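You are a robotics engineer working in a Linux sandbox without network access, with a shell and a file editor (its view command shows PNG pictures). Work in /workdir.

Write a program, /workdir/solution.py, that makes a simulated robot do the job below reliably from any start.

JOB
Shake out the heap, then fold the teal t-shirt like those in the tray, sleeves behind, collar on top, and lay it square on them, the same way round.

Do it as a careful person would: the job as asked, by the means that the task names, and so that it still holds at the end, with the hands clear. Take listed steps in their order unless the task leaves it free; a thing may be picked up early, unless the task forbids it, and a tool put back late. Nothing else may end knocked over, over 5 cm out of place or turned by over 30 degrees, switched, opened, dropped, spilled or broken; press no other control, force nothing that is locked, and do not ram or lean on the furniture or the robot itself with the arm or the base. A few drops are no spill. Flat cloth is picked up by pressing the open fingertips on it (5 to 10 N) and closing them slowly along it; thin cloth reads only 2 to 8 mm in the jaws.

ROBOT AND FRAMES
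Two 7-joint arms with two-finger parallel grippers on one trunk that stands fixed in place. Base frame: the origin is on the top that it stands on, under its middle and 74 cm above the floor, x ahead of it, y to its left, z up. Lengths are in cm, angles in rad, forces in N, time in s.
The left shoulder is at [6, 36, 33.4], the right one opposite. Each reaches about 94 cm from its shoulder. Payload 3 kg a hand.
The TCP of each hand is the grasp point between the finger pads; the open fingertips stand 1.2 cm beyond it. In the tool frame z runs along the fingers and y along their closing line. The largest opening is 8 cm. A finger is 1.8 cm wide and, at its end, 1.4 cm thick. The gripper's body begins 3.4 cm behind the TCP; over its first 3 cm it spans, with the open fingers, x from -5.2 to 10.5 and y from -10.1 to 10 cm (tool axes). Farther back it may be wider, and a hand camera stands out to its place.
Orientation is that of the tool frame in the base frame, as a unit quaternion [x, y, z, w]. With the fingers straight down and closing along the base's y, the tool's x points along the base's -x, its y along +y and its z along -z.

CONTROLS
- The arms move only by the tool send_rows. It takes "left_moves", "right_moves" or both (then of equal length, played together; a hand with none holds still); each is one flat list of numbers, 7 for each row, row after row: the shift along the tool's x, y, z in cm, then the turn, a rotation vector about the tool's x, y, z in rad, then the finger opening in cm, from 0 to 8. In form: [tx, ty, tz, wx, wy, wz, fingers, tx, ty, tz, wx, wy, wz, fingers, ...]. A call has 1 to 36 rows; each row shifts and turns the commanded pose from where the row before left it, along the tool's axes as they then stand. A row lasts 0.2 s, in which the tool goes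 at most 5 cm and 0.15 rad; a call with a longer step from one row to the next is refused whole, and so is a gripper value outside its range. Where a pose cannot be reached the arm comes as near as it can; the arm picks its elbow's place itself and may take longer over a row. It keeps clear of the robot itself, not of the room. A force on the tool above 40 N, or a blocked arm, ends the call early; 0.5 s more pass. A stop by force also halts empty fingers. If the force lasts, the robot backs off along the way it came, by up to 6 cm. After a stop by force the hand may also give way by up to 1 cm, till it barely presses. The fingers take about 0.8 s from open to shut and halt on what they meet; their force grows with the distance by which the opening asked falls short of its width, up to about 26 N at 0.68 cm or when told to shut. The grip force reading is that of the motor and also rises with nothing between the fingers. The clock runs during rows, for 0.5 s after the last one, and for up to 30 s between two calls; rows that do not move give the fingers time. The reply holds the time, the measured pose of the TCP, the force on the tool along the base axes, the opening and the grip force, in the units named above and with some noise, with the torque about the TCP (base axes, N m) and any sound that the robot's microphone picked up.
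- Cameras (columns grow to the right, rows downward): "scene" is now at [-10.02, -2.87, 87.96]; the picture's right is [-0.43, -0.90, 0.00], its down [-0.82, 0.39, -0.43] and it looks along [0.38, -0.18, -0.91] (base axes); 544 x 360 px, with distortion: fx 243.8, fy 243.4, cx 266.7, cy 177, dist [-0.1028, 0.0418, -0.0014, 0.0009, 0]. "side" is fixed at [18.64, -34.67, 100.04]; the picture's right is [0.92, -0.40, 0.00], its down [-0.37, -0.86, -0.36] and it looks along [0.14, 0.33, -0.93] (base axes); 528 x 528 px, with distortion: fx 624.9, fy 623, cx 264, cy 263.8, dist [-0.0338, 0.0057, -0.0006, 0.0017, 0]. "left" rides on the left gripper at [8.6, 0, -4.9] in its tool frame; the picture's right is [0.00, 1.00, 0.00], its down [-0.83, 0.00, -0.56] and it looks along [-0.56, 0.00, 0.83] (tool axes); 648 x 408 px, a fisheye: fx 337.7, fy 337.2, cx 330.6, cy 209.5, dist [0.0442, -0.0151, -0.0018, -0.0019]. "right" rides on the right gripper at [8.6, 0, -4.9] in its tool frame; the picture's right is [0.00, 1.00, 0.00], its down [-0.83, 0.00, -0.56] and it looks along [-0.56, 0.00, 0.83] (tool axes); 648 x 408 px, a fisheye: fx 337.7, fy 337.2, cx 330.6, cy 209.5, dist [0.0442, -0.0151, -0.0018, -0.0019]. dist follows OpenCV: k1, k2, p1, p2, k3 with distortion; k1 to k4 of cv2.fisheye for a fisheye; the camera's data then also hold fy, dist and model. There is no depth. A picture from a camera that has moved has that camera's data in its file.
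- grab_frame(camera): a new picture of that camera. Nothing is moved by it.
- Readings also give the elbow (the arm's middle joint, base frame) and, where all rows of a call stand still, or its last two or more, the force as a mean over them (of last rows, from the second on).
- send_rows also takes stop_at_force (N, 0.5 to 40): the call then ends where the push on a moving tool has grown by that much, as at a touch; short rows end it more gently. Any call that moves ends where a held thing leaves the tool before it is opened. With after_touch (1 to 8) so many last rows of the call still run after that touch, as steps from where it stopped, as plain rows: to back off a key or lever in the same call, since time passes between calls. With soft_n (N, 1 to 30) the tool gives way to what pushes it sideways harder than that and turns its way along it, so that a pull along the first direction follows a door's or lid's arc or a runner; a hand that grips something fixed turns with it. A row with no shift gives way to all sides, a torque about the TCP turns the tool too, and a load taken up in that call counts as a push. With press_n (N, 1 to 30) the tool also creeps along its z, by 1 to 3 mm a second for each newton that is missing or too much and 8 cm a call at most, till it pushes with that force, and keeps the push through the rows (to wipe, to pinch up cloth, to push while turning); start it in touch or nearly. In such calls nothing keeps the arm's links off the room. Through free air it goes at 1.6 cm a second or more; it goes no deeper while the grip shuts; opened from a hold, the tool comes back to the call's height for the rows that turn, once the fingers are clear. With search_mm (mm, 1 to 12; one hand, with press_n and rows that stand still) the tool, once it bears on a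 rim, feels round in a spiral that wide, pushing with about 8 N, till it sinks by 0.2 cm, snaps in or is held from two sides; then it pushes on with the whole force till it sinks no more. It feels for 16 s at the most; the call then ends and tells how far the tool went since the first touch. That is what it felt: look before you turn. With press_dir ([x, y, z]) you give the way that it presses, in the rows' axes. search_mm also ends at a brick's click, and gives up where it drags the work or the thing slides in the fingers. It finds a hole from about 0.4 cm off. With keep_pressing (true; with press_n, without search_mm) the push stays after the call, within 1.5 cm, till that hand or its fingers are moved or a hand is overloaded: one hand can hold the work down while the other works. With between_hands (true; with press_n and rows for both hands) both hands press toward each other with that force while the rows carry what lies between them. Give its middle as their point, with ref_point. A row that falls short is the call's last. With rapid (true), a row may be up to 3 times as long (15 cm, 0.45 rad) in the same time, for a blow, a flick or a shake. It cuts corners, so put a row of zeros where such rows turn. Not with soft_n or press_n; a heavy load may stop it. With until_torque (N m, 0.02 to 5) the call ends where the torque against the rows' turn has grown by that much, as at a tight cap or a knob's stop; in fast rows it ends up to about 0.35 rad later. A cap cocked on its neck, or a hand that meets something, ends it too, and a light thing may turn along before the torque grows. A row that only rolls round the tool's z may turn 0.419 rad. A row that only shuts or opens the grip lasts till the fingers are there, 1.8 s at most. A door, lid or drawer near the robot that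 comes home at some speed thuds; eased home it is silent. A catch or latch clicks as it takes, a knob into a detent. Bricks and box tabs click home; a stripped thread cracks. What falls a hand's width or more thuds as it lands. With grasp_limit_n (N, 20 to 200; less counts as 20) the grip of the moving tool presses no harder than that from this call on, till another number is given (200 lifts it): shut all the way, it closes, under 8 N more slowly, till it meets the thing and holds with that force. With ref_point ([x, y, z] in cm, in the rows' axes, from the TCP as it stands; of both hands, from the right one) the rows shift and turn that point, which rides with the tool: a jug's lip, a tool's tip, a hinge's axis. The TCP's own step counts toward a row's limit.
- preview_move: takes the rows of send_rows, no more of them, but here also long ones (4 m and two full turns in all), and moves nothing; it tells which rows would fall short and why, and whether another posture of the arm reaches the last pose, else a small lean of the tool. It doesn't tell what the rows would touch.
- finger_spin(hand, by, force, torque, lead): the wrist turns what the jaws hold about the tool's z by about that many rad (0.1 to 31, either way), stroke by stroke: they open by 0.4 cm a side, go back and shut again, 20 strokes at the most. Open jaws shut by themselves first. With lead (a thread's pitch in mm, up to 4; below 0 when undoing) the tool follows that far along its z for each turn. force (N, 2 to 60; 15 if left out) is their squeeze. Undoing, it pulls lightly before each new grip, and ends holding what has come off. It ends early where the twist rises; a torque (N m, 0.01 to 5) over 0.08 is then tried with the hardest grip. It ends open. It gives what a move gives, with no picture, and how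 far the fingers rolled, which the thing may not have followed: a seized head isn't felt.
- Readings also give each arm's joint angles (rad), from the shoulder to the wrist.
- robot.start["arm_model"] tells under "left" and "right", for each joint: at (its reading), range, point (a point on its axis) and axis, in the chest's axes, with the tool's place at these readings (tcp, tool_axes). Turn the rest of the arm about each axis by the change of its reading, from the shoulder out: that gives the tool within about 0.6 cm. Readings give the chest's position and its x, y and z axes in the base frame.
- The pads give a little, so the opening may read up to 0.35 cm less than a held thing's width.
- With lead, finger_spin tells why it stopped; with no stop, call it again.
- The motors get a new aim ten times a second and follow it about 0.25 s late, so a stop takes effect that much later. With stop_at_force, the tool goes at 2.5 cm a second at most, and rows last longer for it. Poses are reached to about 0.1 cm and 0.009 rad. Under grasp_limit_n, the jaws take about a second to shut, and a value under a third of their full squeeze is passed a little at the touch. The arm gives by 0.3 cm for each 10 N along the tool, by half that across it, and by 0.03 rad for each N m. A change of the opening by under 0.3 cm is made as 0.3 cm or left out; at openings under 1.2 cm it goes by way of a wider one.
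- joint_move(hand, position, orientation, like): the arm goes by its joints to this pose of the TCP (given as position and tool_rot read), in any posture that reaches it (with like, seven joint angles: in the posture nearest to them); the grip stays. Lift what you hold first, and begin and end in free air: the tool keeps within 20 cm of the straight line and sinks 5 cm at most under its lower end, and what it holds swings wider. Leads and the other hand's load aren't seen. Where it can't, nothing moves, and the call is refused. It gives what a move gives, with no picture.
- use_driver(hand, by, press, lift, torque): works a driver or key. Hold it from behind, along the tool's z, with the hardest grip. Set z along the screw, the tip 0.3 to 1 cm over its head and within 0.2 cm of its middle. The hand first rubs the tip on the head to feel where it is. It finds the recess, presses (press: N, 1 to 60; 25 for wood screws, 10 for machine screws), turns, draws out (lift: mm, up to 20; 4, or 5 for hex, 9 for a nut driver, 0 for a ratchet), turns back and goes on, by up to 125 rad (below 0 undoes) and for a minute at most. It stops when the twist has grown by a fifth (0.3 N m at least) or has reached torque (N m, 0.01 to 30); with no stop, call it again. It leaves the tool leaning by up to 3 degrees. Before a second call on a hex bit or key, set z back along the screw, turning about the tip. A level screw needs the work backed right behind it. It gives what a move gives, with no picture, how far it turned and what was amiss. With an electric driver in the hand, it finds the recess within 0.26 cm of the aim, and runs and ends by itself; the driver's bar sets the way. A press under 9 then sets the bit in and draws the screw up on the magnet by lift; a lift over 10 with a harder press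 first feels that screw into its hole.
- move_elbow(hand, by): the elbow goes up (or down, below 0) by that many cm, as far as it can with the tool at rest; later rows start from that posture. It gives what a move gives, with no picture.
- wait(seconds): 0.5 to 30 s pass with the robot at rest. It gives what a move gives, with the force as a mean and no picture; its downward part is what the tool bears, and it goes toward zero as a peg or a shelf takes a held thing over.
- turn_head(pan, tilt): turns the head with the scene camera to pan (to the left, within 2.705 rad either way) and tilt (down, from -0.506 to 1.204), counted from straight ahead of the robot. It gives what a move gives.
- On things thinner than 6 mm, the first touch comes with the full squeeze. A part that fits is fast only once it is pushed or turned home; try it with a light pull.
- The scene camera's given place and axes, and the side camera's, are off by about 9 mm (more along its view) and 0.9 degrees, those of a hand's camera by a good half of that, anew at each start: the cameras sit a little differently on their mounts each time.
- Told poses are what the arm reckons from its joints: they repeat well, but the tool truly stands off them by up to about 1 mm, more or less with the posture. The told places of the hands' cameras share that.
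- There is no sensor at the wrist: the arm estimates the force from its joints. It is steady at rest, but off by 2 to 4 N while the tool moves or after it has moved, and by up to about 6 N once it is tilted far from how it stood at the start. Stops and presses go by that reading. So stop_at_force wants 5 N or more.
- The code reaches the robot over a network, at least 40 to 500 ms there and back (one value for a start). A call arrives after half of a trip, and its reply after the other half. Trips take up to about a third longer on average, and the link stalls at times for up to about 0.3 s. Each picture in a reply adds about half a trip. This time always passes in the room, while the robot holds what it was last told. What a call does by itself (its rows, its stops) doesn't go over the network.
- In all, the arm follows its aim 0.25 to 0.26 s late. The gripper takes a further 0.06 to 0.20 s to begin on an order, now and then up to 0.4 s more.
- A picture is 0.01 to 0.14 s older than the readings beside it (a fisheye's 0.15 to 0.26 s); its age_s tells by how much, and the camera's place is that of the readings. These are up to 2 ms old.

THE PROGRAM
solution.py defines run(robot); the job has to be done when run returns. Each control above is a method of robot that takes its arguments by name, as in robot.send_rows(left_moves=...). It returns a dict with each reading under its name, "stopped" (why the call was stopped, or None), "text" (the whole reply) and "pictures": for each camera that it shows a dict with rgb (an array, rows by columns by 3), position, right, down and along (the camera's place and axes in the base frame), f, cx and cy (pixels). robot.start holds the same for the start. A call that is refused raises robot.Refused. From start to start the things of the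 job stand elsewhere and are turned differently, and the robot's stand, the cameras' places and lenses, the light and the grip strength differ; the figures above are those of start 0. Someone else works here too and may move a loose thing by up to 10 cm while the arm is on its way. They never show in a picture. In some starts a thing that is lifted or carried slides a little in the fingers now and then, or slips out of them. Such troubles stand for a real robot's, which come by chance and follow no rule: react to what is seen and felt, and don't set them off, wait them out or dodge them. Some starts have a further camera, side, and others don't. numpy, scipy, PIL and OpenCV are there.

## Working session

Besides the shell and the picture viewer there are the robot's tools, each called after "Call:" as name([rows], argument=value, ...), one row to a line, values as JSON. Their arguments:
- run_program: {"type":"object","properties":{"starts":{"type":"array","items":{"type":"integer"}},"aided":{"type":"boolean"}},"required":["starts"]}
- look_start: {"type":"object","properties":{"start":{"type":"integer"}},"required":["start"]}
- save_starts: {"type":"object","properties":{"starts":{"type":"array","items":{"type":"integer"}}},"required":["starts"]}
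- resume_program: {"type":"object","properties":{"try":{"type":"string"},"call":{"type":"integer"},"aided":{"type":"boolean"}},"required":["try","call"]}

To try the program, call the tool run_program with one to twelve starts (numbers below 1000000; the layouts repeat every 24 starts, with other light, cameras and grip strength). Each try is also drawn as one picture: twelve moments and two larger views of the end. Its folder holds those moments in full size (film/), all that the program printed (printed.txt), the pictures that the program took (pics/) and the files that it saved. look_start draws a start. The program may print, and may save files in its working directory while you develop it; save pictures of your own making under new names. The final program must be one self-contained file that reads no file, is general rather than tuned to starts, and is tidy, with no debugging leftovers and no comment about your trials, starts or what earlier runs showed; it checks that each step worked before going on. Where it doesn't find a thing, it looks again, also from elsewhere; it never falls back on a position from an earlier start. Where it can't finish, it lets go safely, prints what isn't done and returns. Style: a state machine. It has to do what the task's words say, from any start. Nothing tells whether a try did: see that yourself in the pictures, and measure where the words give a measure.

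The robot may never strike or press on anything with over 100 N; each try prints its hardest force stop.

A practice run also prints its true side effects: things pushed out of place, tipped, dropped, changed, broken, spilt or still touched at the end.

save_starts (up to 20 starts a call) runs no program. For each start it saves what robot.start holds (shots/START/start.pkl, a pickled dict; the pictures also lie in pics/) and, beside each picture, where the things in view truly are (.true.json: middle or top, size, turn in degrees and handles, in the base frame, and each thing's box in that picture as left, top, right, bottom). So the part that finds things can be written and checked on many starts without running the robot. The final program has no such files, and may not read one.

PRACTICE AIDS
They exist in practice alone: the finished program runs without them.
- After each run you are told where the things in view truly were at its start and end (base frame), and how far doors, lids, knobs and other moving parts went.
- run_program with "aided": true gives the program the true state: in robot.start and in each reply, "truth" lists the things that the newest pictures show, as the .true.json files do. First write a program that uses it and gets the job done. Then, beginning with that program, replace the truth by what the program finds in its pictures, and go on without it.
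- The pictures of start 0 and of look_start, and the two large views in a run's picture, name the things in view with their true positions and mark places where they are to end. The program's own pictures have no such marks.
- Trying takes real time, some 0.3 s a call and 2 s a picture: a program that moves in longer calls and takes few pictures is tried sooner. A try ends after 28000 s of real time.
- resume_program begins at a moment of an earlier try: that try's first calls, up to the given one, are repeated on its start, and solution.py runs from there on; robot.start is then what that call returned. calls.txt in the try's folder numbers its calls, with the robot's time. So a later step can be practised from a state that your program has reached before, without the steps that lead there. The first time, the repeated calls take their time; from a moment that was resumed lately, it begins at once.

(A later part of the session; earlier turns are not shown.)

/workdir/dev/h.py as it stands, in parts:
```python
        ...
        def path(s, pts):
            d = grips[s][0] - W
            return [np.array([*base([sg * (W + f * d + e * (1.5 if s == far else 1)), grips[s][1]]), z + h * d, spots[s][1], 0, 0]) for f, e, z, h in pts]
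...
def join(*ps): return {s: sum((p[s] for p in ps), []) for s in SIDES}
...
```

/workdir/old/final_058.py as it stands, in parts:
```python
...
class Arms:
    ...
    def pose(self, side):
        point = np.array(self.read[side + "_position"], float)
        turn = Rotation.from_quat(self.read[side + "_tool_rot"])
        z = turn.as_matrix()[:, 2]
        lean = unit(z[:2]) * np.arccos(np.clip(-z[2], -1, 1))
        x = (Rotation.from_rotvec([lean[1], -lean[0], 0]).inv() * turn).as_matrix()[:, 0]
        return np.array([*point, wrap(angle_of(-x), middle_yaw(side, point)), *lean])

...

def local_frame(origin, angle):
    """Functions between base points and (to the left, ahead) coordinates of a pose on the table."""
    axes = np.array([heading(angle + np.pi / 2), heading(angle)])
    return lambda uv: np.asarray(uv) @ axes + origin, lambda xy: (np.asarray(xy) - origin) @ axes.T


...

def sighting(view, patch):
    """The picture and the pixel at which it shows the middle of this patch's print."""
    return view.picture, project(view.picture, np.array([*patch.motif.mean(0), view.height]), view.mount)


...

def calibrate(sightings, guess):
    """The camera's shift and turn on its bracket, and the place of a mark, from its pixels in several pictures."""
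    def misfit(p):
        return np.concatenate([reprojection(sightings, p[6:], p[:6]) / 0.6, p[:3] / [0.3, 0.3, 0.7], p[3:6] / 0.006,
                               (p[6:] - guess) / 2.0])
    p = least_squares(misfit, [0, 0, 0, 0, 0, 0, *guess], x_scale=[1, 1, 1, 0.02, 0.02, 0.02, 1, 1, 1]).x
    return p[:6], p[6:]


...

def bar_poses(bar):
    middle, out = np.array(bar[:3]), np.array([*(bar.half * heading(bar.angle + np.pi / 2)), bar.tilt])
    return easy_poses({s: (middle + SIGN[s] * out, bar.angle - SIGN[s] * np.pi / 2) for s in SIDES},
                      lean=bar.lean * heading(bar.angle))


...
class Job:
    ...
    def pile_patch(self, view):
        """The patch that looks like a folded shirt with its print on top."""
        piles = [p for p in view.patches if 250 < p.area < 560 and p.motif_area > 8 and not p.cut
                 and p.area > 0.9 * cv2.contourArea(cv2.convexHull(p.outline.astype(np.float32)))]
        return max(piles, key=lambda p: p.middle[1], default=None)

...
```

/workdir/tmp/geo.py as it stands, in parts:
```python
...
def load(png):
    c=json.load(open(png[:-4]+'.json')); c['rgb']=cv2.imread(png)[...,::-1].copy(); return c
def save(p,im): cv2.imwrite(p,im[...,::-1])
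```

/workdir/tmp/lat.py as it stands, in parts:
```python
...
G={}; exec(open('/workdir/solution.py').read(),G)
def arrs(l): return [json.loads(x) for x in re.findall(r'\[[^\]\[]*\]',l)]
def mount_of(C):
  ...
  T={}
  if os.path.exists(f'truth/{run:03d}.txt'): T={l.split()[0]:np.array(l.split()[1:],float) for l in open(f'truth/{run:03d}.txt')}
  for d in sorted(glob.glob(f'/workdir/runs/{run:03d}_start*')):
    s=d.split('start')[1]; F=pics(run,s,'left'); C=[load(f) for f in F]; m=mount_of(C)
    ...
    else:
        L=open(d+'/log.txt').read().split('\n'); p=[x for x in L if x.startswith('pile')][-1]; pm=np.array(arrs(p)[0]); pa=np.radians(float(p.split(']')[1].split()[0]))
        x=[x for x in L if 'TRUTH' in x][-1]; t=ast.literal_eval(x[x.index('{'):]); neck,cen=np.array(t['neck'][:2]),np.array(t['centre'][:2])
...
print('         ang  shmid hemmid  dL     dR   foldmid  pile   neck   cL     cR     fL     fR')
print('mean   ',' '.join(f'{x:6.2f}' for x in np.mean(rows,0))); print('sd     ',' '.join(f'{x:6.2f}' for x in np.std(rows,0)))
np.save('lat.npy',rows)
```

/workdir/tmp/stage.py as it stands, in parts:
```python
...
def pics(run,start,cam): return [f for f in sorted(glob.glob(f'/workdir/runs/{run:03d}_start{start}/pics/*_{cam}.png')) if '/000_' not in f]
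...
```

Call:
run_program(starts=[204,205,206,207,208,209,210,211,212,213,214,215])

```text
start 204: the program ran to its end; ended at 339 s after 180 calls; force stops 1, the hardest at 40 N; side effects: none; picture: runs/058_start204/film.png
truly, at the start (base frame, cm): teal t-shirt middle [23.7, -21.4, 3.2], its own corners (two of the hem, then the upper outer ends) [[31.4, -19.3, 0.1], [24.4, -21.6, 0.1], [16.9, -12.7, 0.1], [30.6, -27.8, 0.1]], the middle of its top edge [15.0, -20.8, 0.5], 21% lying open
truly, at the end (base frame, cm): teal t-shirt middle [49.9, 42.0, 6.1], its own corners (two of the hem, then the upper outer ends) [[41.0, 34.2, 5.2], [39.7, 43.2, 6.3], [48.3, 37.6, 6.2], [47.1, 46.7, 6.3]], the middle of its top edge [40.3, 36.8, 5.4], 26% lying open; folded teal t-shirt middle [47.8, 41.5, 3.5], turned 102.0 degrees; folded teal t-shirt middle [46.8, 40.3, 1.4], turned 99.0 degrees; t-shirt tray middle [47.4, 41.0, 1.2], turned 100.0 degrees

start 205: the program ran to its end; ended at 344 s after 158 calls; force stops 0; side effects: none; picture: runs/058_start205/film.png
truly, at the start (base frame, cm): teal t-shirt middle [31.6, -21.0, 3.2], its own corners (two of the hem, then the upper outer ends) [[39.0, -17.9, 0.1], [32.4, -21.1, 0.1], [23.7, -13.3, 0.1], [39.4, -26.4, 0.1]], the middle of its top edge [23.0, -21.6, 0.5], 21% lying open
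truly, at the end (base frame, cm): teal t-shirt middle [47.3, 40.5, 6.0], its own corners (two of the hem, then the upper outer ends) [[37.3, 32.2, 5.2], [37.7, 44.2, 5.3], [46.3, 35.6, 6.9], [44.2, 44.7, 5.8]], the middle of its top edge [36.2, 40.7, 4.7], 26% lying open; folded teal t-shirt middle [45.7, 40.0, 3.5], turned 93.0 degrees; folded teal t-shirt middle [44.6, 39.4, 1.4], turned 90.0 degrees; t-shirt tray middle [45.2, 39.5, 1.2], turned 92.0 degrees

start 206: the program ran to its end; ended at 306 s after 165 calls; force stops 0; side effects: none; picture: runs/058_start206/film.png
truly, at the start (base frame, cm): teal t-shirt middle [32.4, -32.2, 3.2], its own corners (two of the hem, then the upper outer ends) [[40.0, -29.8, 0.1], [33.2, -32.4, 0.1], [25.3, -23.8, 0.1], [39.6, -38.3, 0.1]], the middle of its top edge [23.7, -32.0, 0.5], 21% lying open
truly, at the end (base frame, cm): teal t-shirt middle [51.8, 34.0, 6.0], its own corners (two of the hem, then the upper outer ends) [[42.5, 27.4, 5.0], [41.7, 38.6, 5.1], [51.1, 30.1, 7.1], [48.3, 37.4, 5.7]], the middle of its top edge [40.5, 33.0, 4.8], 28% lying open; folded teal t-shirt middle [51.1, 33.9, 3.5], turned 96.0 degrees; folded teal t-shirt middle [49.9, 33.0, 1.4], turned 94.0 degrees; t-shirt tray middle [50.6, 33.4, 1.2], turned 95.0 degrees

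start 207: the program ran to its end; ended at 408 s after 190 calls; force stops 0; side effects: none; picture: runs/058_start207/film.png
truly, at the start (base frame, cm): teal t-shirt middle [30.5, -32.7, 3.2], its own corners (two of the hem, then the upper outer ends) [[38.1, -30.5, 0.1], [31.3, -32.9, 0.1], [23.5, -24.2, 0.1], [37.6, -38.9, 0.1]], the middle of its top edge [21.8, -32.3, 0.5], 21% lying open
truly, at the end (base frame, cm): teal t-shirt middle [52.2, 36.3, 5.8], its own corners (two of the hem, then the upper outer ends) [[43.3, 27.5, 6.0], [40.4, 37.9, 5.2], [50.9, 30.8, 5.9], [49.7, 39.3, 5.4]], the middle of its top edge [42.0, 33.6, 5.4], 26% lying open; folded teal t-shirt middle [50.5, 36.2, 3.5], turned 99.0 degrees; folded teal t-shirt middle [49.4, 35.1, 1.4], turned 97.0 degrees; t-shirt tray middle [50.1, 35.7, 1.2], turned 98.0 degrees

start 208: the program ran to its end; ended at 362 s after 166 calls; force stops 1, the hardest at 40 N; side effects: none; picture: runs/058_start208/film.png
truly, at the start (base frame, cm): teal t-shirt middle [26.0, -34.4, 3.2], its own corners (two of the hem, then the upper outer ends) [[33.9, -35.4, 0.1], [26.6, -34.8, 0.1], [23.0, -23.8, 0.1], [30.0, -43.0, 0.1]], the middle of its top edge [18.2, -30.5, 0.5], 20% lying open
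truly, at the end (base frame, cm): teal t-shirt middle [50.7, 34.8, 6.1], its own corners (two of the hem, then the upper outer ends) [[41.2, 29.3, 5.7], [41.7, 39.5, 4.9], [48.8, 30.5, 6.7], [50.2, 35.3, 5.0]], the middle of its top edge [38.9, 35.9, 4.7], 26% lying open; folded teal t-shirt middle [49.8, 35.1, 3.5], turned 88.0 degrees; folded teal t-shirt middle [48.8, 35.1, 1.4], turned 85.0 degrees; t-shirt tray middle [49.3, 34.7, 1.2], turned 86.0 degrees

start 209: the program ran to its end; ended at 299 s after 159 calls; force stops 0; side effects: none; picture: runs/058_start209/film.png
truly, at the start (base frame, cm): teal t-shirt middle [35.2, -27.6, 3.2], its own corners (two of the hem, then the upper outer ends) [[42.9, -25.7, 0.1], [35.9, -27.8, 0.1], [28.5, -18.8, 0.1], [42.0, -34.1, 0.1]], the middle of its top edge [26.5, -26.9, 0.5], 21% lying open
truly, at the end (base frame, cm): teal t-shirt middle [48.4, 36.1, 6.1], its own corners (two of the hem, then the upper outer ends) [[38.5, 29.9, 5.0], [39.6, 40.8, 5.2], [47.7, 31.5, 7.3], [44.4, 38.0, 6.3]], the middle of its top edge [37.7, 34.5, 4.7], 26% lying open; folded teal t-shirt middle [46.8, 35.9, 3.5], turned 98.0 degrees; folded teal t-shirt middle [45.6, 34.9, 1.4], turned 96.0 degrees; t-shirt tray middle [46.3, 35.4, 1.2], turned 97.0 degrees

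start 210: the program ran to its end; ended at 301 s after 168 calls; force stops 3, the hardest at 40 N; side effects: none; picture: runs/058_start210/film.png
truly, at the start (base frame, cm): teal t-shirt middle [23.6, -25.2, 3.2], its own corners (two of the hem, then the upper outer ends) [[31.0, -28.0, 0.1], [24.0, -25.8, 0.1], [23.0, -14.2, 0.1], [25.5, -34.5, 0.1]], the middle of its top edge [16.8, -19.8, 0.5], 21% lying open
truly, at the end (base frame, cm): teal t-shirt middle [52.1, 39.9, 5.9], its own corners (two of the hem, then the upper outer ends) [[42.2, 33.5, 5.6], [40.0, 41.8, 5.5], [51.5, 35.9, 5.8], [48.4, 44.2, 5.7]], the middle of its top edge [42.4, 35.2, 6.3], 26% lying open; folded teal t-shirt middle [49.0, 39.5, 3.5], turned 99.0 degrees; folded teal t-shirt middle [47.9, 38.4, 1.4], turned 96.0 degrees; t-shirt tray middle [48.6, 39.0, 1.2], turned 98.0 degrees

start 211: the program ran to its end; ended at 312 s after 166 calls; force stops 2, the hardest at 40 N; side effects: none; picture: runs/058_start211/film.png
truly, at the start (base frame, cm): teal t-shirt middle [25.7, -31.2, 3.2], its own corners (two of the hem, then the upper outer ends) [[33.2, -33.7, 0.1], [26.2, -31.7, 0.1], [24.7, -20.2, 0.1], [27.9, -40.3, 0.1]], the middle of its top edge [18.7, -25.9, 0.5], 21% lying open
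truly, at the end (base frame, cm): teal t-shirt middle [52.4, 34.1, 6.0], its own corners (two of the hem, then the upper outer ends) [[41.7, 26.6, 5.6], [42.1, 36.3, 5.5], [51.5, 30.4, 7.2], [50.1, 39.1, 5.9]], the middle of its top edge [41.7, 32.6, 5.1], 25% lying open; folded teal t-shirt middle [50.0, 33.9, 3.5], turned 94.0 degrees; folded teal t-shirt middle [48.8, 33.3, 1.4], turned 91.0 degrees; t-shirt tray middle [49.5, 33.5, 1.2], turned 93.0 degrees

start 212: the program ran to its end; ended at 359 s after 193 calls; force stops 1, the hardest at 40 N; side effects: none; picture: runs/058_start212/film.png
truly, at the start (base frame, cm): teal t-shirt middle [24.4, -27.0, 3.2], its own corners (two of the hem, then the upper outer ends) [[31.9, -29.8, 0.1], [24.9, -27.6, 0.1], [23.9, -16.0, 0.1], [26.3, -36.3, 0.1]], the middle of its top edge [17.7, -21.5, 0.5], 20% lying open
truly, at the end (base frame, cm): teal t-shirt middle [40.3, 40.5, 6.0], its own corners (two of the hem, then the upper outer ends) [[30.8, 30.3, 5.0], [29.2, 46.0, 4.9], [39.5, 34.5, 6.6], [38.1, 41.0, 5.1]], the middle of its top edge [29.7, 39.7, 4.9], 26% lying open; folded teal t-shirt middle [38.5, 40.7, 3.5], turned 96.0 degrees; folded teal t-shirt middle [37.3, 39.9, 1.4], turned 93.0 degrees; t-shirt tray middle [38.1, 40.2, 1.2], turned 94.0 degrees

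start 213: the program ran to its end; ended at 306 s after 158 calls; force stops 0; side effects: none; picture: runs/058_start213/film.png
truly, at the start (base frame, cm): teal t-shirt middle [20.7, -18.4, 3.2], its own corners (two of the hem, then the upper outer ends) [[28.6, -17.7, 0.1], [21.4, -18.8, 0.1], [15.4, -8.8, 0.1], [26.5, -25.9, 0.1]], the middle of its top edge [12.3, -16.5, 0.5], 21% lying open
truly, at the end (base frame, cm): teal t-shirt middle [42.9, 39.2, 6.0], its own corners (two of the hem, then the upper outer ends) [[32.4, 34.3, 5.0], [35.6, 45.1, 5.1], [40.6, 34.7, 6.0], [38.7, 42.8, 5.7]], the middle of its top edge [31.7, 41.0, 4.7], 27% lying open; folded teal t-shirt middle [41.9, 39.4, 3.5], turned 83.0 degrees; folded teal t-shirt middle [40.9, 39.8, 1.4], turned 80.0 degrees; t-shirt tray middle [41.3, 39.0, 1.2], turned 82.0 degrees

start 214: the program ran to its end; ended at 312 s after 165 calls; force stops 1, the hardest at 40 N; side effects: none; picture: runs/058_start214/film.png
truly, at the start (base frame, cm): teal t-shirt middle [34.1, -31.0, 3.2], its own corners (two of the hem, then the upper outer ends) [[41.9, -29.4, 0.1], [34.9, -31.2, 0.1], [27.9, -21.9, 0.1], [40.6, -37.8, 0.1]], the middle of its top edge [25.5, -29.9, 0.5], 20% lying open
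truly, at the end (base frame, cm): teal t-shirt middle [51.4, 35.8, 6.0], its own corners (two of the hem, then the upper outer ends) [[38.7, 31.7, 5.6], [42.6, 40.7, 5.8], [50.5, 32.2, 6.2], [50.2, 39.6, 5.5]], the middle of its top edge [40.6, 34.7, 5.8], 27% lying open; folded teal t-shirt middle [49.6, 35.3, 3.5], turned 87.0 degrees; folded teal t-shirt middle [48.6, 35.2, 1.4], turned 85.0 degrees; t-shirt tray middle [49.0, 34.8, 1.2], turned 86.0 degrees

start 215: the program ran to its end; ended at 324 s after 158 calls; force stops 0; side effects: none; picture: runs/058_start215/film.png
truly, at the start (base frame, cm): teal t-shirt middle [30.9, -22.4, 3.2], its own corners (two of the hem, then the upper outer ends) [[38.7, -24.3, 0.1], [31.5, -22.9, 0.1], [29.1, -11.5, 0.1], [33.9, -31.4, 0.1]], the middle of its top edge [23.6, -17.8, 0.5], 21% lying open
truly, at the end (base frame, cm): teal t-shirt middle [44.3, 40.2, 5.9], its own corners (two of the hem, then the upper outer ends) [[36.1, 31.9, 5.3], [33.1, 40.1, 5.8], [43.3, 34.5, 5.9], [41.0, 44.0, 5.4]], the middle of its top edge [33.5, 37.1, 5.1], 26% lying open; folded teal t-shirt middle [42.8, 40.2, 3.5], turned 104.0 degrees; folded teal t-shirt middle [41.8, 38.9, 1.4], turned 102.0 degrees; t-shirt tray middle [42.4, 39.6, 1.2], turned 103.0 degrees
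```

```bash
cd /workdir/tmp && cat > truth/058.txt <<'E'
204 47.8 41.5 102 49.9 42.0 40.3 36.8 41.0 34.2 39.7 43.2
205 45.7 40.0 93  47.3 40.5 36.2 40.7 37.3 32.2 37.7 44.2
206 51.1 33.9 96  51.8 34.0 40.5 33.0 42.5 27.4 41.7 38.6
207 50.5 36.2 99  52.2 36.3 42.0 33.6 43.3 27.5 40.4 37.9
208 49.8 35.1 88  50.7 34.8 38.9 35.9 41.2 29.3 41.7 39.5
209 46.8 35.9 98  48.4 36.1 37.7 34.5 38.5 29.9 39.6 40.8
210 49.0 39.5 99  52.1 39.9 42.4 35.2 42.2 33.5 40.0 41.8
211 50.0 33.9 94  52.4 34.1 41.7 32.6 41.7 26.6 42.1 36.3
212 38.5 40.7 96  40.3 40.5 29.7 39.7 30.8 30.3 29.2 46.0
213 41.9 39.4 83  42.9 39.2 31.7 41.0 32.4 34.3 35.6 45.1
214 49.6 35.3 87  51.4 35.8 40.6 34.7 38.7 31.7 42.6 40.7
215 42.8 40.2 104 44.3 40.2 33.5 37.1 36.1 31.9 33.1 40.1
E
cat ../runs/058_start*/printed.txt; python3 top2.py 58
```

```text
204 centre [0.1, 2.2] neck [-3.0, -8.3] hems [-5.7, -8.2] [3.3, -7.6] outline [-10.4 -10. ] [ 8.7 12.4] pile top 4.0
205 centre [0.4, 1.6] neck [1.2, -9.5] hems [-7.3, -8.8] [4.6, -7.8] outline [-10.2 -10.5] [ 9.5 11.6] pile top 4.0
206 centre [0.0, 0.7] neck [0.2, -10.6] hems [-5.6, -9.2] [5.7, -8.9] outline [ -9.5 -11.2] [10.1 10.7] pile top 3.9
207 centre [-0.2, 1.7] neck [-1.2, -8.8] hems [-7.5, -8.5] [3.3, -9.7] outline [-10. -10.] [ 8.9 11.3] pile top 3.9
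208 centre [-0.3, 0.9] neck [0.4, -10.9] hems [-6.1, -8.4] [4.1, -8.2] outline [ -9.6 -11.7] [ 9.2 11. ] pile top 3.8
209 centre [-0.0, 1.6] neck [-0.1, -9.2] hems [-4.8, -9.1] [5.9, -6.4] outline [ -9.9 -10.2] [ 9.3 11.6] pile top 3.9
210 centre [-0.1, 3.1] neck [-3.2, -7.2] hems [-4.9, -7.7] [3.7, -8.5] outline [-10.7 -10.1] [10.1 13.4] pile top 3.9
211 centre [0.0, 2.4] neck [-0.7, -8.4] hems [-6.7, -8.8] [2.9, -7.7] outline [ -9.9 -10. ] [ 9.2 11.9] pile top 3.9
212 centre [-0.4, 1.8] neck [-0.1, -8.9] hems [-9.5, -8.7] [6.2, -8.7] outline [-10.3 -10.1] [ 9.7 11.8] pile top 3.9
213 centre [-0.1, 1.0] neck [0.3, -10.3] hems [-6.2, -8.8] [4.9, -6.9] outline [-10.  -11.2] [ 9.  11.5] pile top 3.9
214 centre [0.6, 1.8] neck [-1.1, -9.0] hems [-4.2, -10.7] [5.0, -7.3] outline [ -8.8 -10.5] [ 9.9 11.8] pile top 3.8
215 centre [-0.4, 1.5] neck [-0.8, -9.8] hems [-6.4, -8.5] [2.2, -9.4] outline [ -9.9 -11.1] [ 9.  11.6] pile top 3.9
```

View /workdir/tmp/o.png

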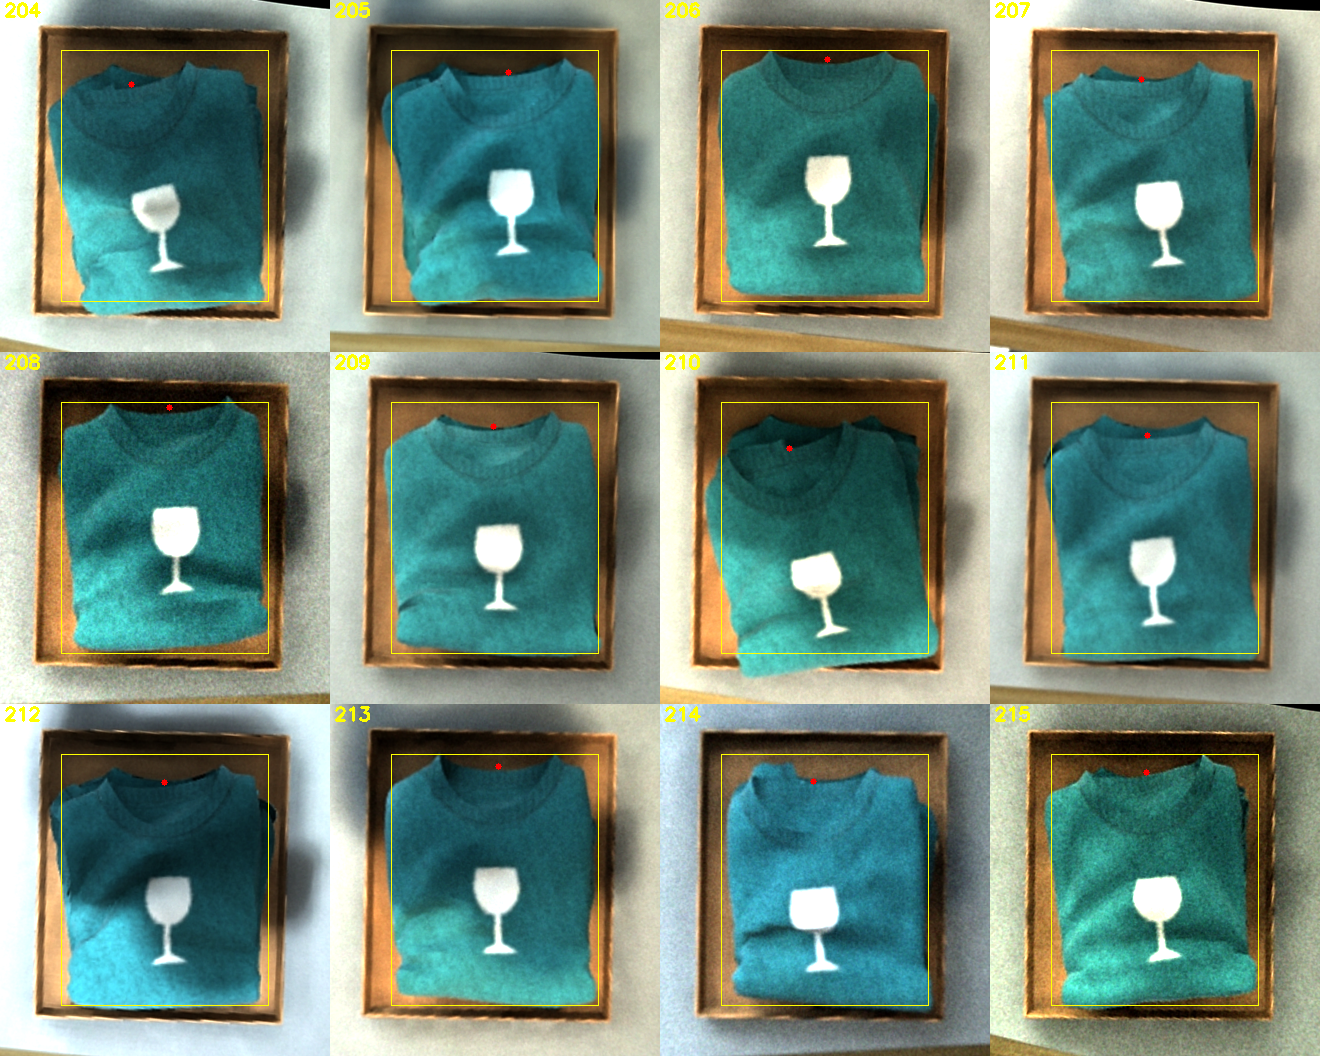

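```bash
cd /workdir/tmp && cat > lean.py <<'E'
import sys,re,json,ast,os
from stage import *
G={}; exec(open('/workdir/old/final_058.py').read(),G)
def arrs(l): return [json.loads(x) for x in re.findall(r'\[[^\]\[]*\]',l)]
def mount_of(C):
    S=[]
    for c in C[:8]:
        V=G['TopView'](c,4.0,np.zeros(6)); p=G['Job'].pile_patch(None,V)
        if p is not None and p.middle[1]>20: S.append(G['sighting'](V,p)); pr=p.motif.mean(0)
        if len(S)==6: break
    return G['calibrate'](S,np.array([*pr,4.0]))[0]
def axis(m):
    w,v=np.linalg.eigh(np.cov(m.T)); return v[:,1]
rows=[]
for run in map(int,sys.argv[1:]):
  T={}
  if os.path.exists(f'truth/{run:03d}.txt'): T={l.split()[0]:np.array(l.split()[1:],float) for l in open(f'truth/{run:03d}.txt')}
  for d in sorted(glob.glob(f'/workdir/runs/{run:03d}_start*')):
    s=d.split('start')[1]; F=pics(run,s,'left'); C=[load(f) for f in F]; m=mount_of(C)
    if s in T: t=T[s]; pm,pa,neck=t[:2],np.radians(t[2]-90),t[5:7]
    else:
        L=open(d+'/log.txt').read().split('\n'); p=[x for x in L if x.startswith('pile')][-1]; pm=np.array(arrs(p)[0]); pa=np.radians(float(p.split(']')[1].split()[0]))
        x=[x for x in L if 'TRUTH' in x][-1]; t=ast.literal_eval(x[x.index('{'):]); neck=np.array(t['neck'][:2])
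    tb,tl=G['local_frame'](pm,pa)
    cam=[k for k in C if abs(k['position'][2]-42)<.5 and np.linalg.norm(np.array(k['position'][:2])-pm)<8][-1]
    f=min(G['TopView'](cam,6.5,m).patches,key=lambda p:np.linalg.norm(p.middle-pm))
    u,v=tl(f.outline).T; k=(v>6)&(abs(u)<6.5); sl,ic=np.polyfit(u[k],v[k],1)
    mo=tl(f.motif); a=axis(mo); tilt=np.degrees(np.arctan(a[0]/a[1]))
    # measured skew
    R=pics(run,s,'right')[-1]; n=int(os.path.basename(R)[:3]); Lf=[x for x in F if int(os.path.basename(x)[:3])<n][-1]
    cl,cr=load(Lf),load(R); pl,pr=np.array(cl['position']),np.array(cr['position'])
    P=G['bar_poses'](G['Bar'](*tb([0,7.25]),9.0,7.5,pa,-0.4))
    ax=np.array([G['heading'](pa+np.pi/2),G['heading'](pa)])
    ll,lr=ax@P['left'][4:],ax@P['right'][4:]
    r=[run,int(s),*pm,np.degrees(pa),*lr,*tl(neck),-np.degrees(np.arctan(sl)),ic,tilt,*mo.mean(0)]; rows.append(r)
rows.sort(key=lambda r:r[6])
print('run start   pile x   y    ang | R lean lat, along | neck u v | fold-line turn, v | print tilt, u, v')
for r in rows: print(r[0],r[1],' '.join(f'{x:6.2f}' for x in r[2:]))
np.save('lean.npy',rows)
E
python3 lean.py 56 57 58
```

```text
run start   pile x   y    ang | R lean lat, along | neck u v | fold-line turn, v | print tilt, u, v
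57 192  40.90  39.80 -13.00   0.18  -0.35   0.79  -9.93  -1.24  10.99  -1.91   0.15   2.44
57 195  42.50  38.60 -13.00   0.18  -0.35   0.37 -11.27   0.97   9.72  -1.33  -0.06   1.11
57 203  48.00  33.70  -7.00   0.22  -0.28  -1.20  -8.92  -4.39  10.61   6.47  -0.90   3.20
56 155  48.20  33.51  -6.63   0.22  -0.28  -0.85  -8.96  -0.15  10.23   3.83  -1.19   3.90
58 213  41.90  39.40  -7.00   0.22  -0.23   0.35 -10.32  -6.01  10.72   2.10   0.13   1.69
57 194  47.00  35.50  -5.00   0.28  -0.23  -2.14 -10.65   0.14   9.61   8.88  -0.82   1.10
57 200  42.90  39.70   1.00   0.40  -0.19   0.08 -10.30   2.93  10.22   3.92   0.40   1.24
56 188  38.74  40.56   5.89   0.31  -0.12  -0.92  -9.18  -5.91  11.02   4.44  -0.45   2.97
58 214  49.60  35.30  -3.00   0.34  -0.12  -1.07  -8.96  -6.50  10.98   7.63  -0.87   3.48
58 212  38.50  40.70   6.00   0.31  -0.12  -0.07  -8.86   2.30  11.29  -1.91   0.29   2.66
56 160  50.04  34.85  -2.06   0.35  -0.11   0.74  -8.77   1.45  11.30   3.38   1.15   3.52
58 208  49.80  35.10  -2.00   0.35  -0.11   0.42 -10.92   3.67  10.49   0.13   0.94   0.96
57 197  41.00  39.70   4.00   0.31  -0.08   0.16  -9.51   4.63  10.80   0.87  -0.38   2.22
56 152  43.19  39.64   1.13   0.30  -0.04   0.15  -9.79  -0.10  11.06   4.34   0.36   1.93
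58 211  50.00  33.90   4.00   0.35  -0.03  -0.72  -8.37   0.80  11.61   3.20  -0.19   3.85
57 198  47.60  35.80   6.00   0.35  -0.01  -2.11  -8.67   4.02  10.82  11.34  -0.58   3.70
56 153  41.55  39.05   9.76   0.30   0.00  -0.04  -9.49  -0.41  11.20   3.39   0.10   2.75
57 201  41.30  39.00  10.00   0.30   0.00  -1.05 -10.75   2.78   9.96   5.59   0.14   1.58
56 154  43.78  40.38   7.12   0.45   0.01   0.00  -7.13   0.69  11.80   1.43   0.41   5.20
58 209  46.80  35.90   8.00   0.30   0.04  -0.12  -9.21  -4.27  11.10   1.11   0.32   2.55
58 206  51.10  33.90   6.00   0.40   0.04   0.21 -10.64   0.31  10.43   0.85   0.28   1.25
56 161  47.05  35.89   8.38   0.30   0.04  -0.56  -9.84   4.66  11.37   3.48  -0.51   2.83
56 158  51.25  33.85   6.59   0.40   0.05  -0.24  -8.84   0.14  10.92   3.58   0.38   3.66
57 202  43.60  40.30   7.00   0.40   0.05  -1.64  -8.77   5.24  10.94   5.44   0.03   3.10
58 205  45.70  40.00   3.00   0.40   0.07   1.20  -9.45   3.33  10.94   2.13   1.41   2.20
57 193  44.30  39.10  14.00   0.50   0.07  -1.61  -9.68   5.21  11.21  10.45  -0.24   2.14
56 157  45.93  39.99   3.86   0.40   0.08   0.52 -10.52   3.86  10.92   1.02   0.42   1.63
58 215  42.80  40.20  14.00   0.44   0.11  -0.76  -9.77   6.21  10.76   6.74   0.28   2.48
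57 199  47.20  33.80  19.00   0.27   0.14  -1.63  -8.18   0.62  11.67  12.03  -0.50   4.36
56 159  50.56  35.94   8.84   0.43   0.17  -1.36  -7.76   7.51  11.62  10.88   0.21   4.60
58 207  50.50  36.20   9.00   0.43   0.17  -1.24  -8.80   0.75  10.98   8.09   0.46   3.39
57 196  50.20  41.40   1.00   0.60   0.26  -0.94  -9.42   4.55  10.84   4.28   0.08   2.37
58 210  49.00  39.50   9.00   0.51   0.28  -3.21  -7.19   6.72  12.38  15.37  -0.52   5.09
56 162  49.20  39.42   9.38   0.51   0.29  -1.63  -8.68   4.20  11.40   9.68   0.11   3.60
56 156  47.95  41.51  11.79   0.57   0.43  -1.06  -9.67   7.57  11.51   3.92   0.63   2.03
58 204  47.80  41.50  12.00   0.57   0.43  -3.04  -8.31   4.46  11.83   9.09  -0.62   3.80
```

```bash
cd /workdir/tmp && python3 - <<'E'
import numpy as np
R=np.load('lean.npy')
run,st,px,py,ang,lat,al,nu,nv,turn,fv,tilt,pu,pv=R.T
def fit(y,*X,name=''):
    A=np.column_stack([*X,np.ones_like(y)]); c=np.linalg.lstsq(A,y,rcond=None)[0]; print(name,np.round(c,3),'res sd',np.round(np.std(y-A@c),2),'max',np.round(np.abs(y-A@c).max(),2),'of',np.round(y.std(),2))
fit(nu,pu,np.radians(tilt),name='neck~print u,tilt')
fit(nu,al,name='neck~lean'); fit(turn,al,name='turn~lean'); fit(fv,al,name='foldv~lean'); fit(nv,al,name='neckv~lean'); fit(tilt,al,name='tilt~lean'); fit(pu,al,name='printu~lean')
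fit(nu,al,nv,name='neck~lean,neckv'); fit(nu,al,(run==58)*1.0,name='neck~lean,run58')
from stage import *
G={}; exec(open('/workdir/old/final_058.py').read(),G)
for l in open('truth/058.txt'):
    w=l.split(); C=[load(f) for f in pics(58,w[0],'left')]; pm=np.array(w[1:3],float); pa=np.radians(float(w[3])-90)
    c=[k for k in C if abs(k['position'][2]-38)<.5 and k['position'][1]>20][-1]
    p=G['Job'].pile_patch(None,G['TopView'](c,3.3,np.zeros(6))); m=G['local_frame'](pm,pa)[1](p.motif); e,v=np.linalg.eigh(np.cov(m.T))
    print(w[0],np.round(np.degrees(np.arctan(v[0,1]/v[1,1])),1),np.round(np.sqrt(e),2),np.round(m.mean(0),2),end=' | ')
E
```

```text
neck~print u,tilt [  0.569 -10.388   0.19 ] res sd 0.45 max 1.23 of 1.03
neck~lean [-2.629 -0.666] res sd 0.9 max 2.06 of 1.03
turn~lean [11.305  1.659] res sd 2.96 max 6.82 of 3.67
foldv~lean [ 1.885 10.975] res sd 0.45 max 1.02 of 0.58
neckv~lean [ 2.095 -9.324] res sd 0.89 max 2.18 of 0.98
tilt~lean [10.318  4.806] res sd 3.6 max 7.64 of 4.11
printu~lean [0.498 0.023] res sd 0.56 max 1.36 of 0.57
neck~lean,neckv [-1.916 -0.34  -3.84 ] res sd 0.85 max 2.36 of 1.03
neck~lean,run58 [-2.696  0.174 -0.724] res sd 0.9 max 2.02 of 1.03
204 -0.6 [1.04 2.25] [-0.64  3.11] | 205 -1.6 [0.96 2.08] [-0.61  3.13] | 206 -0.3 [1.04 2.27] [-0.31  2.54] | 207 -0.3 [1.03 2.23] [-0.1   2.46] | 208 -0.8 [1.04 2.26] [0.07 2.68] | 209 -0.0 [1.09 2.32] [-0.01  2.75] | 210 0.2 [1.08 2.33] [-0.13  3.41] | 211 -1.1 [1.02 2.25] [0.2  3.36] | 212 -0.5 [1.03 2.23] [-0.2   3.46] | 213 -1.0 [1.02 2.3 ] [-0.82  3.26] | 214 -0.2 [1.03 2.25] [-0.24  3.59] | 215 -0.4 [1.05 2.26] [-0.3   3.59] | 
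```

```bash
cd /workdir/tmp && cat > hang.py <<'E'
import sys,re,json,ast,glob,numpy as np
def arrs(l): return [json.loads(x) for x in re.findall(r'\[[-\d][^\]\[]*\]',l)]
def T(l): return ast.literal_eval(l[l.index('{'):])
rows=[]
for run in map(int,sys.argv[1:]):
  for d in sorted(glob.glob(f'/workdir/runs/{run:03d}_start*')):
    L=open(d+'/log.txt').read().split('\n')
    try:
        i=[k for k,l in enumerate(L) if l.startswith('[lifted')][0]; j=[k for k,l in enumerate(L) if l.startswith('[over')][0]; e=[k for k,l in enumerate(L) if l.startswith('check')][0]
        p=[l for l in L[:i] if l.startswith('pile')][-1]; sk=arrs([l for l in L[i:j] if l.startswith('skew')][0])[0]
    except IndexError: continue
    mid=np.array(arrs(p)[0]); a=np.radians(float(p.split(']')[1].split()[0])); ax=np.array([[-np.sin(a),np.cos(a)],[np.cos(a),np.sin(a)]]); f=lambda q:ax@(np.array(q[:2])-mid)
    A=arrs(L[i]); l,r=np.array(A[0][:3]),np.array(A[3][:3]); o=(l-r)[:2]/np.linalg.norm((l-r)[:2]); m=(l+r)[:2]/2
    t0=T([x for x in L[:i] if 'TRUTH' in x][-1]); t1=T([x for x in L[i:j] if 'TRUTH' in x][-1]); t2=T([x for x in L[j:] if 'TRUTH' in x][0]); t3=T([x for x in L[:e] if 'TRUTH' in x][-1])
    g=lambda q:(np.array(q[:2])-m)@o
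    r=[sk[0]-sk[1],g(t0['neck']),g(t1['neck']),g(t1['centre']),*f(t2['neck']),t2['neck'][2],f(t2['centre'])[0],t2['own_corners'][0][2],t2['own_corners'][1][2],*f(t3['neck'])]; rows.append(r)
    print(run,d.split('start')[1].rjust(3),' '.join(f'{x:6.1f}' for x in r))
print('        seen  table  lifted ctr  | over: neck u v z, ctr u, hem z R L | final u v')
R=np.array(rows); print(np.round(np.corrcoef(R.T)[-2:],2)); print(R.mean(0).round(2)); print(R.std(0).round(2))
E
python3 hang.py 48 50 56
```

```text
50 103   -0.1    0.3    1.0    0.1    1.4  -17.9    9.1    0.1   11.1   12.8    0.0  -10.7
50 104    0.0    1.5    0.2    0.3    0.2  -16.9    9.4    0.3   11.1   11.2   -0.6  -10.4
50 105   -0.4    0.5    1.5    0.4    1.6  -18.9   10.1    0.3    9.8   12.0    1.0  -10.0
50 107   -3.1    0.1   -1.0   -0.3    0.6  -16.8   11.3    0.1    9.3   11.7    0.2   -8.2
50  52   -1.9   -0.1   -0.6   -0.2    0.6  -16.9   10.5    0.3    9.6   11.0   -1.9   -8.3
50  54   -1.8    0.2   -1.3   -0.3   -0.1  -16.9    9.5   -0.0   11.7   12.5   -1.0  -10.2
50  60    0.2    0.6    0.5    0.2    0.6  -16.9    9.8    0.3   11.1   11.0   -1.0   -9.1
50  61   -0.1    0.2   -0.2   -0.1   -0.0  -17.3    9.6   -0.1   10.9   11.0   -0.8   -9.8
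50  93   -1.7   -0.7   -0.7   -0.2    0.3  -17.7   10.2    0.2    9.2   11.6   -0.4   -9.8
50  99   -0.4    0.4    0.8    0.2    0.9  -18.1    9.6    0.2   10.1   11.0    1.0  -10.8
56 152   -0.2    0.1    0.8   -0.1    0.9  -17.5   10.2   -0.1    9.7   11.0    0.2   -9.8
56 153   -1.7    0.2   -0.2   -0.6    1.4  -18.4   11.0    0.0    9.8   11.2   -0.0   -9.5
56 154   -1.7    0.5    0.3   -0.2    1.0  -17.6   12.4    0.0    9.4   10.3    0.0   -7.1
56 155    0.1   -0.9   -0.5    0.0   -0.4  -17.5   11.6    0.0    8.0    9.0   -0.9   -9.0
56 156    0.2    1.9    1.5    0.0    1.4  -18.1    9.4    0.1   10.6   10.8   -1.1   -9.7
56 157   -0.1    0.2    1.5    0.2    1.1  -18.7    9.4   -0.1   10.6   11.9    0.5  -10.5
56 158   -1.5    0.4   -0.6   -0.0    0.4  -16.9   11.3    0.3    8.8    9.9   -0.2   -8.8
56 159   -0.3    0.5    0.5    0.1    0.5  -16.4   11.5    0.0   10.2    9.1   -1.4   -7.8
56 160   -0.9    0.8    1.1    0.2    1.8  -17.3   11.3    0.5   10.0   10.7    0.7   -8.8
56 161    0.4    0.5    1.1   -0.0    0.6  -17.8   10.4   -0.3   10.0   10.3   -0.6   -9.8
56 162    0.0   -0.7    0.0    0.3    0.1  -17.3   10.8    0.3    8.9   10.7   -1.6   -8.7
56 188   -3.8   -1.2   -2.7   -0.6   -0.5  -19.5   11.9    0.1    9.0   10.6   -0.9   -9.2
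        seen  table  lifted ctr  | over: neck u v z, ctr u, hem z R L | final u v
[[ 0.01  0.19  0.42  0.15  0.61 -0.41 -0.08  0.05  0.02  0.33  1.   -0.34]
 [-0.36 -0.15 -0.27 -0.22 -0.11  0.4   0.83  0.14 -0.5  -0.59 -0.34  1.  ]]
[ -0.84   0.24   0.13  -0.03   0.65 -17.6   10.47   0.12   9.95  10.97
  -0.4   -9.37]
[1.11 0.69 1.02 0.26 0.63 0.76 0.93 0.18 0.89 0.91 0.78 0.95]
```

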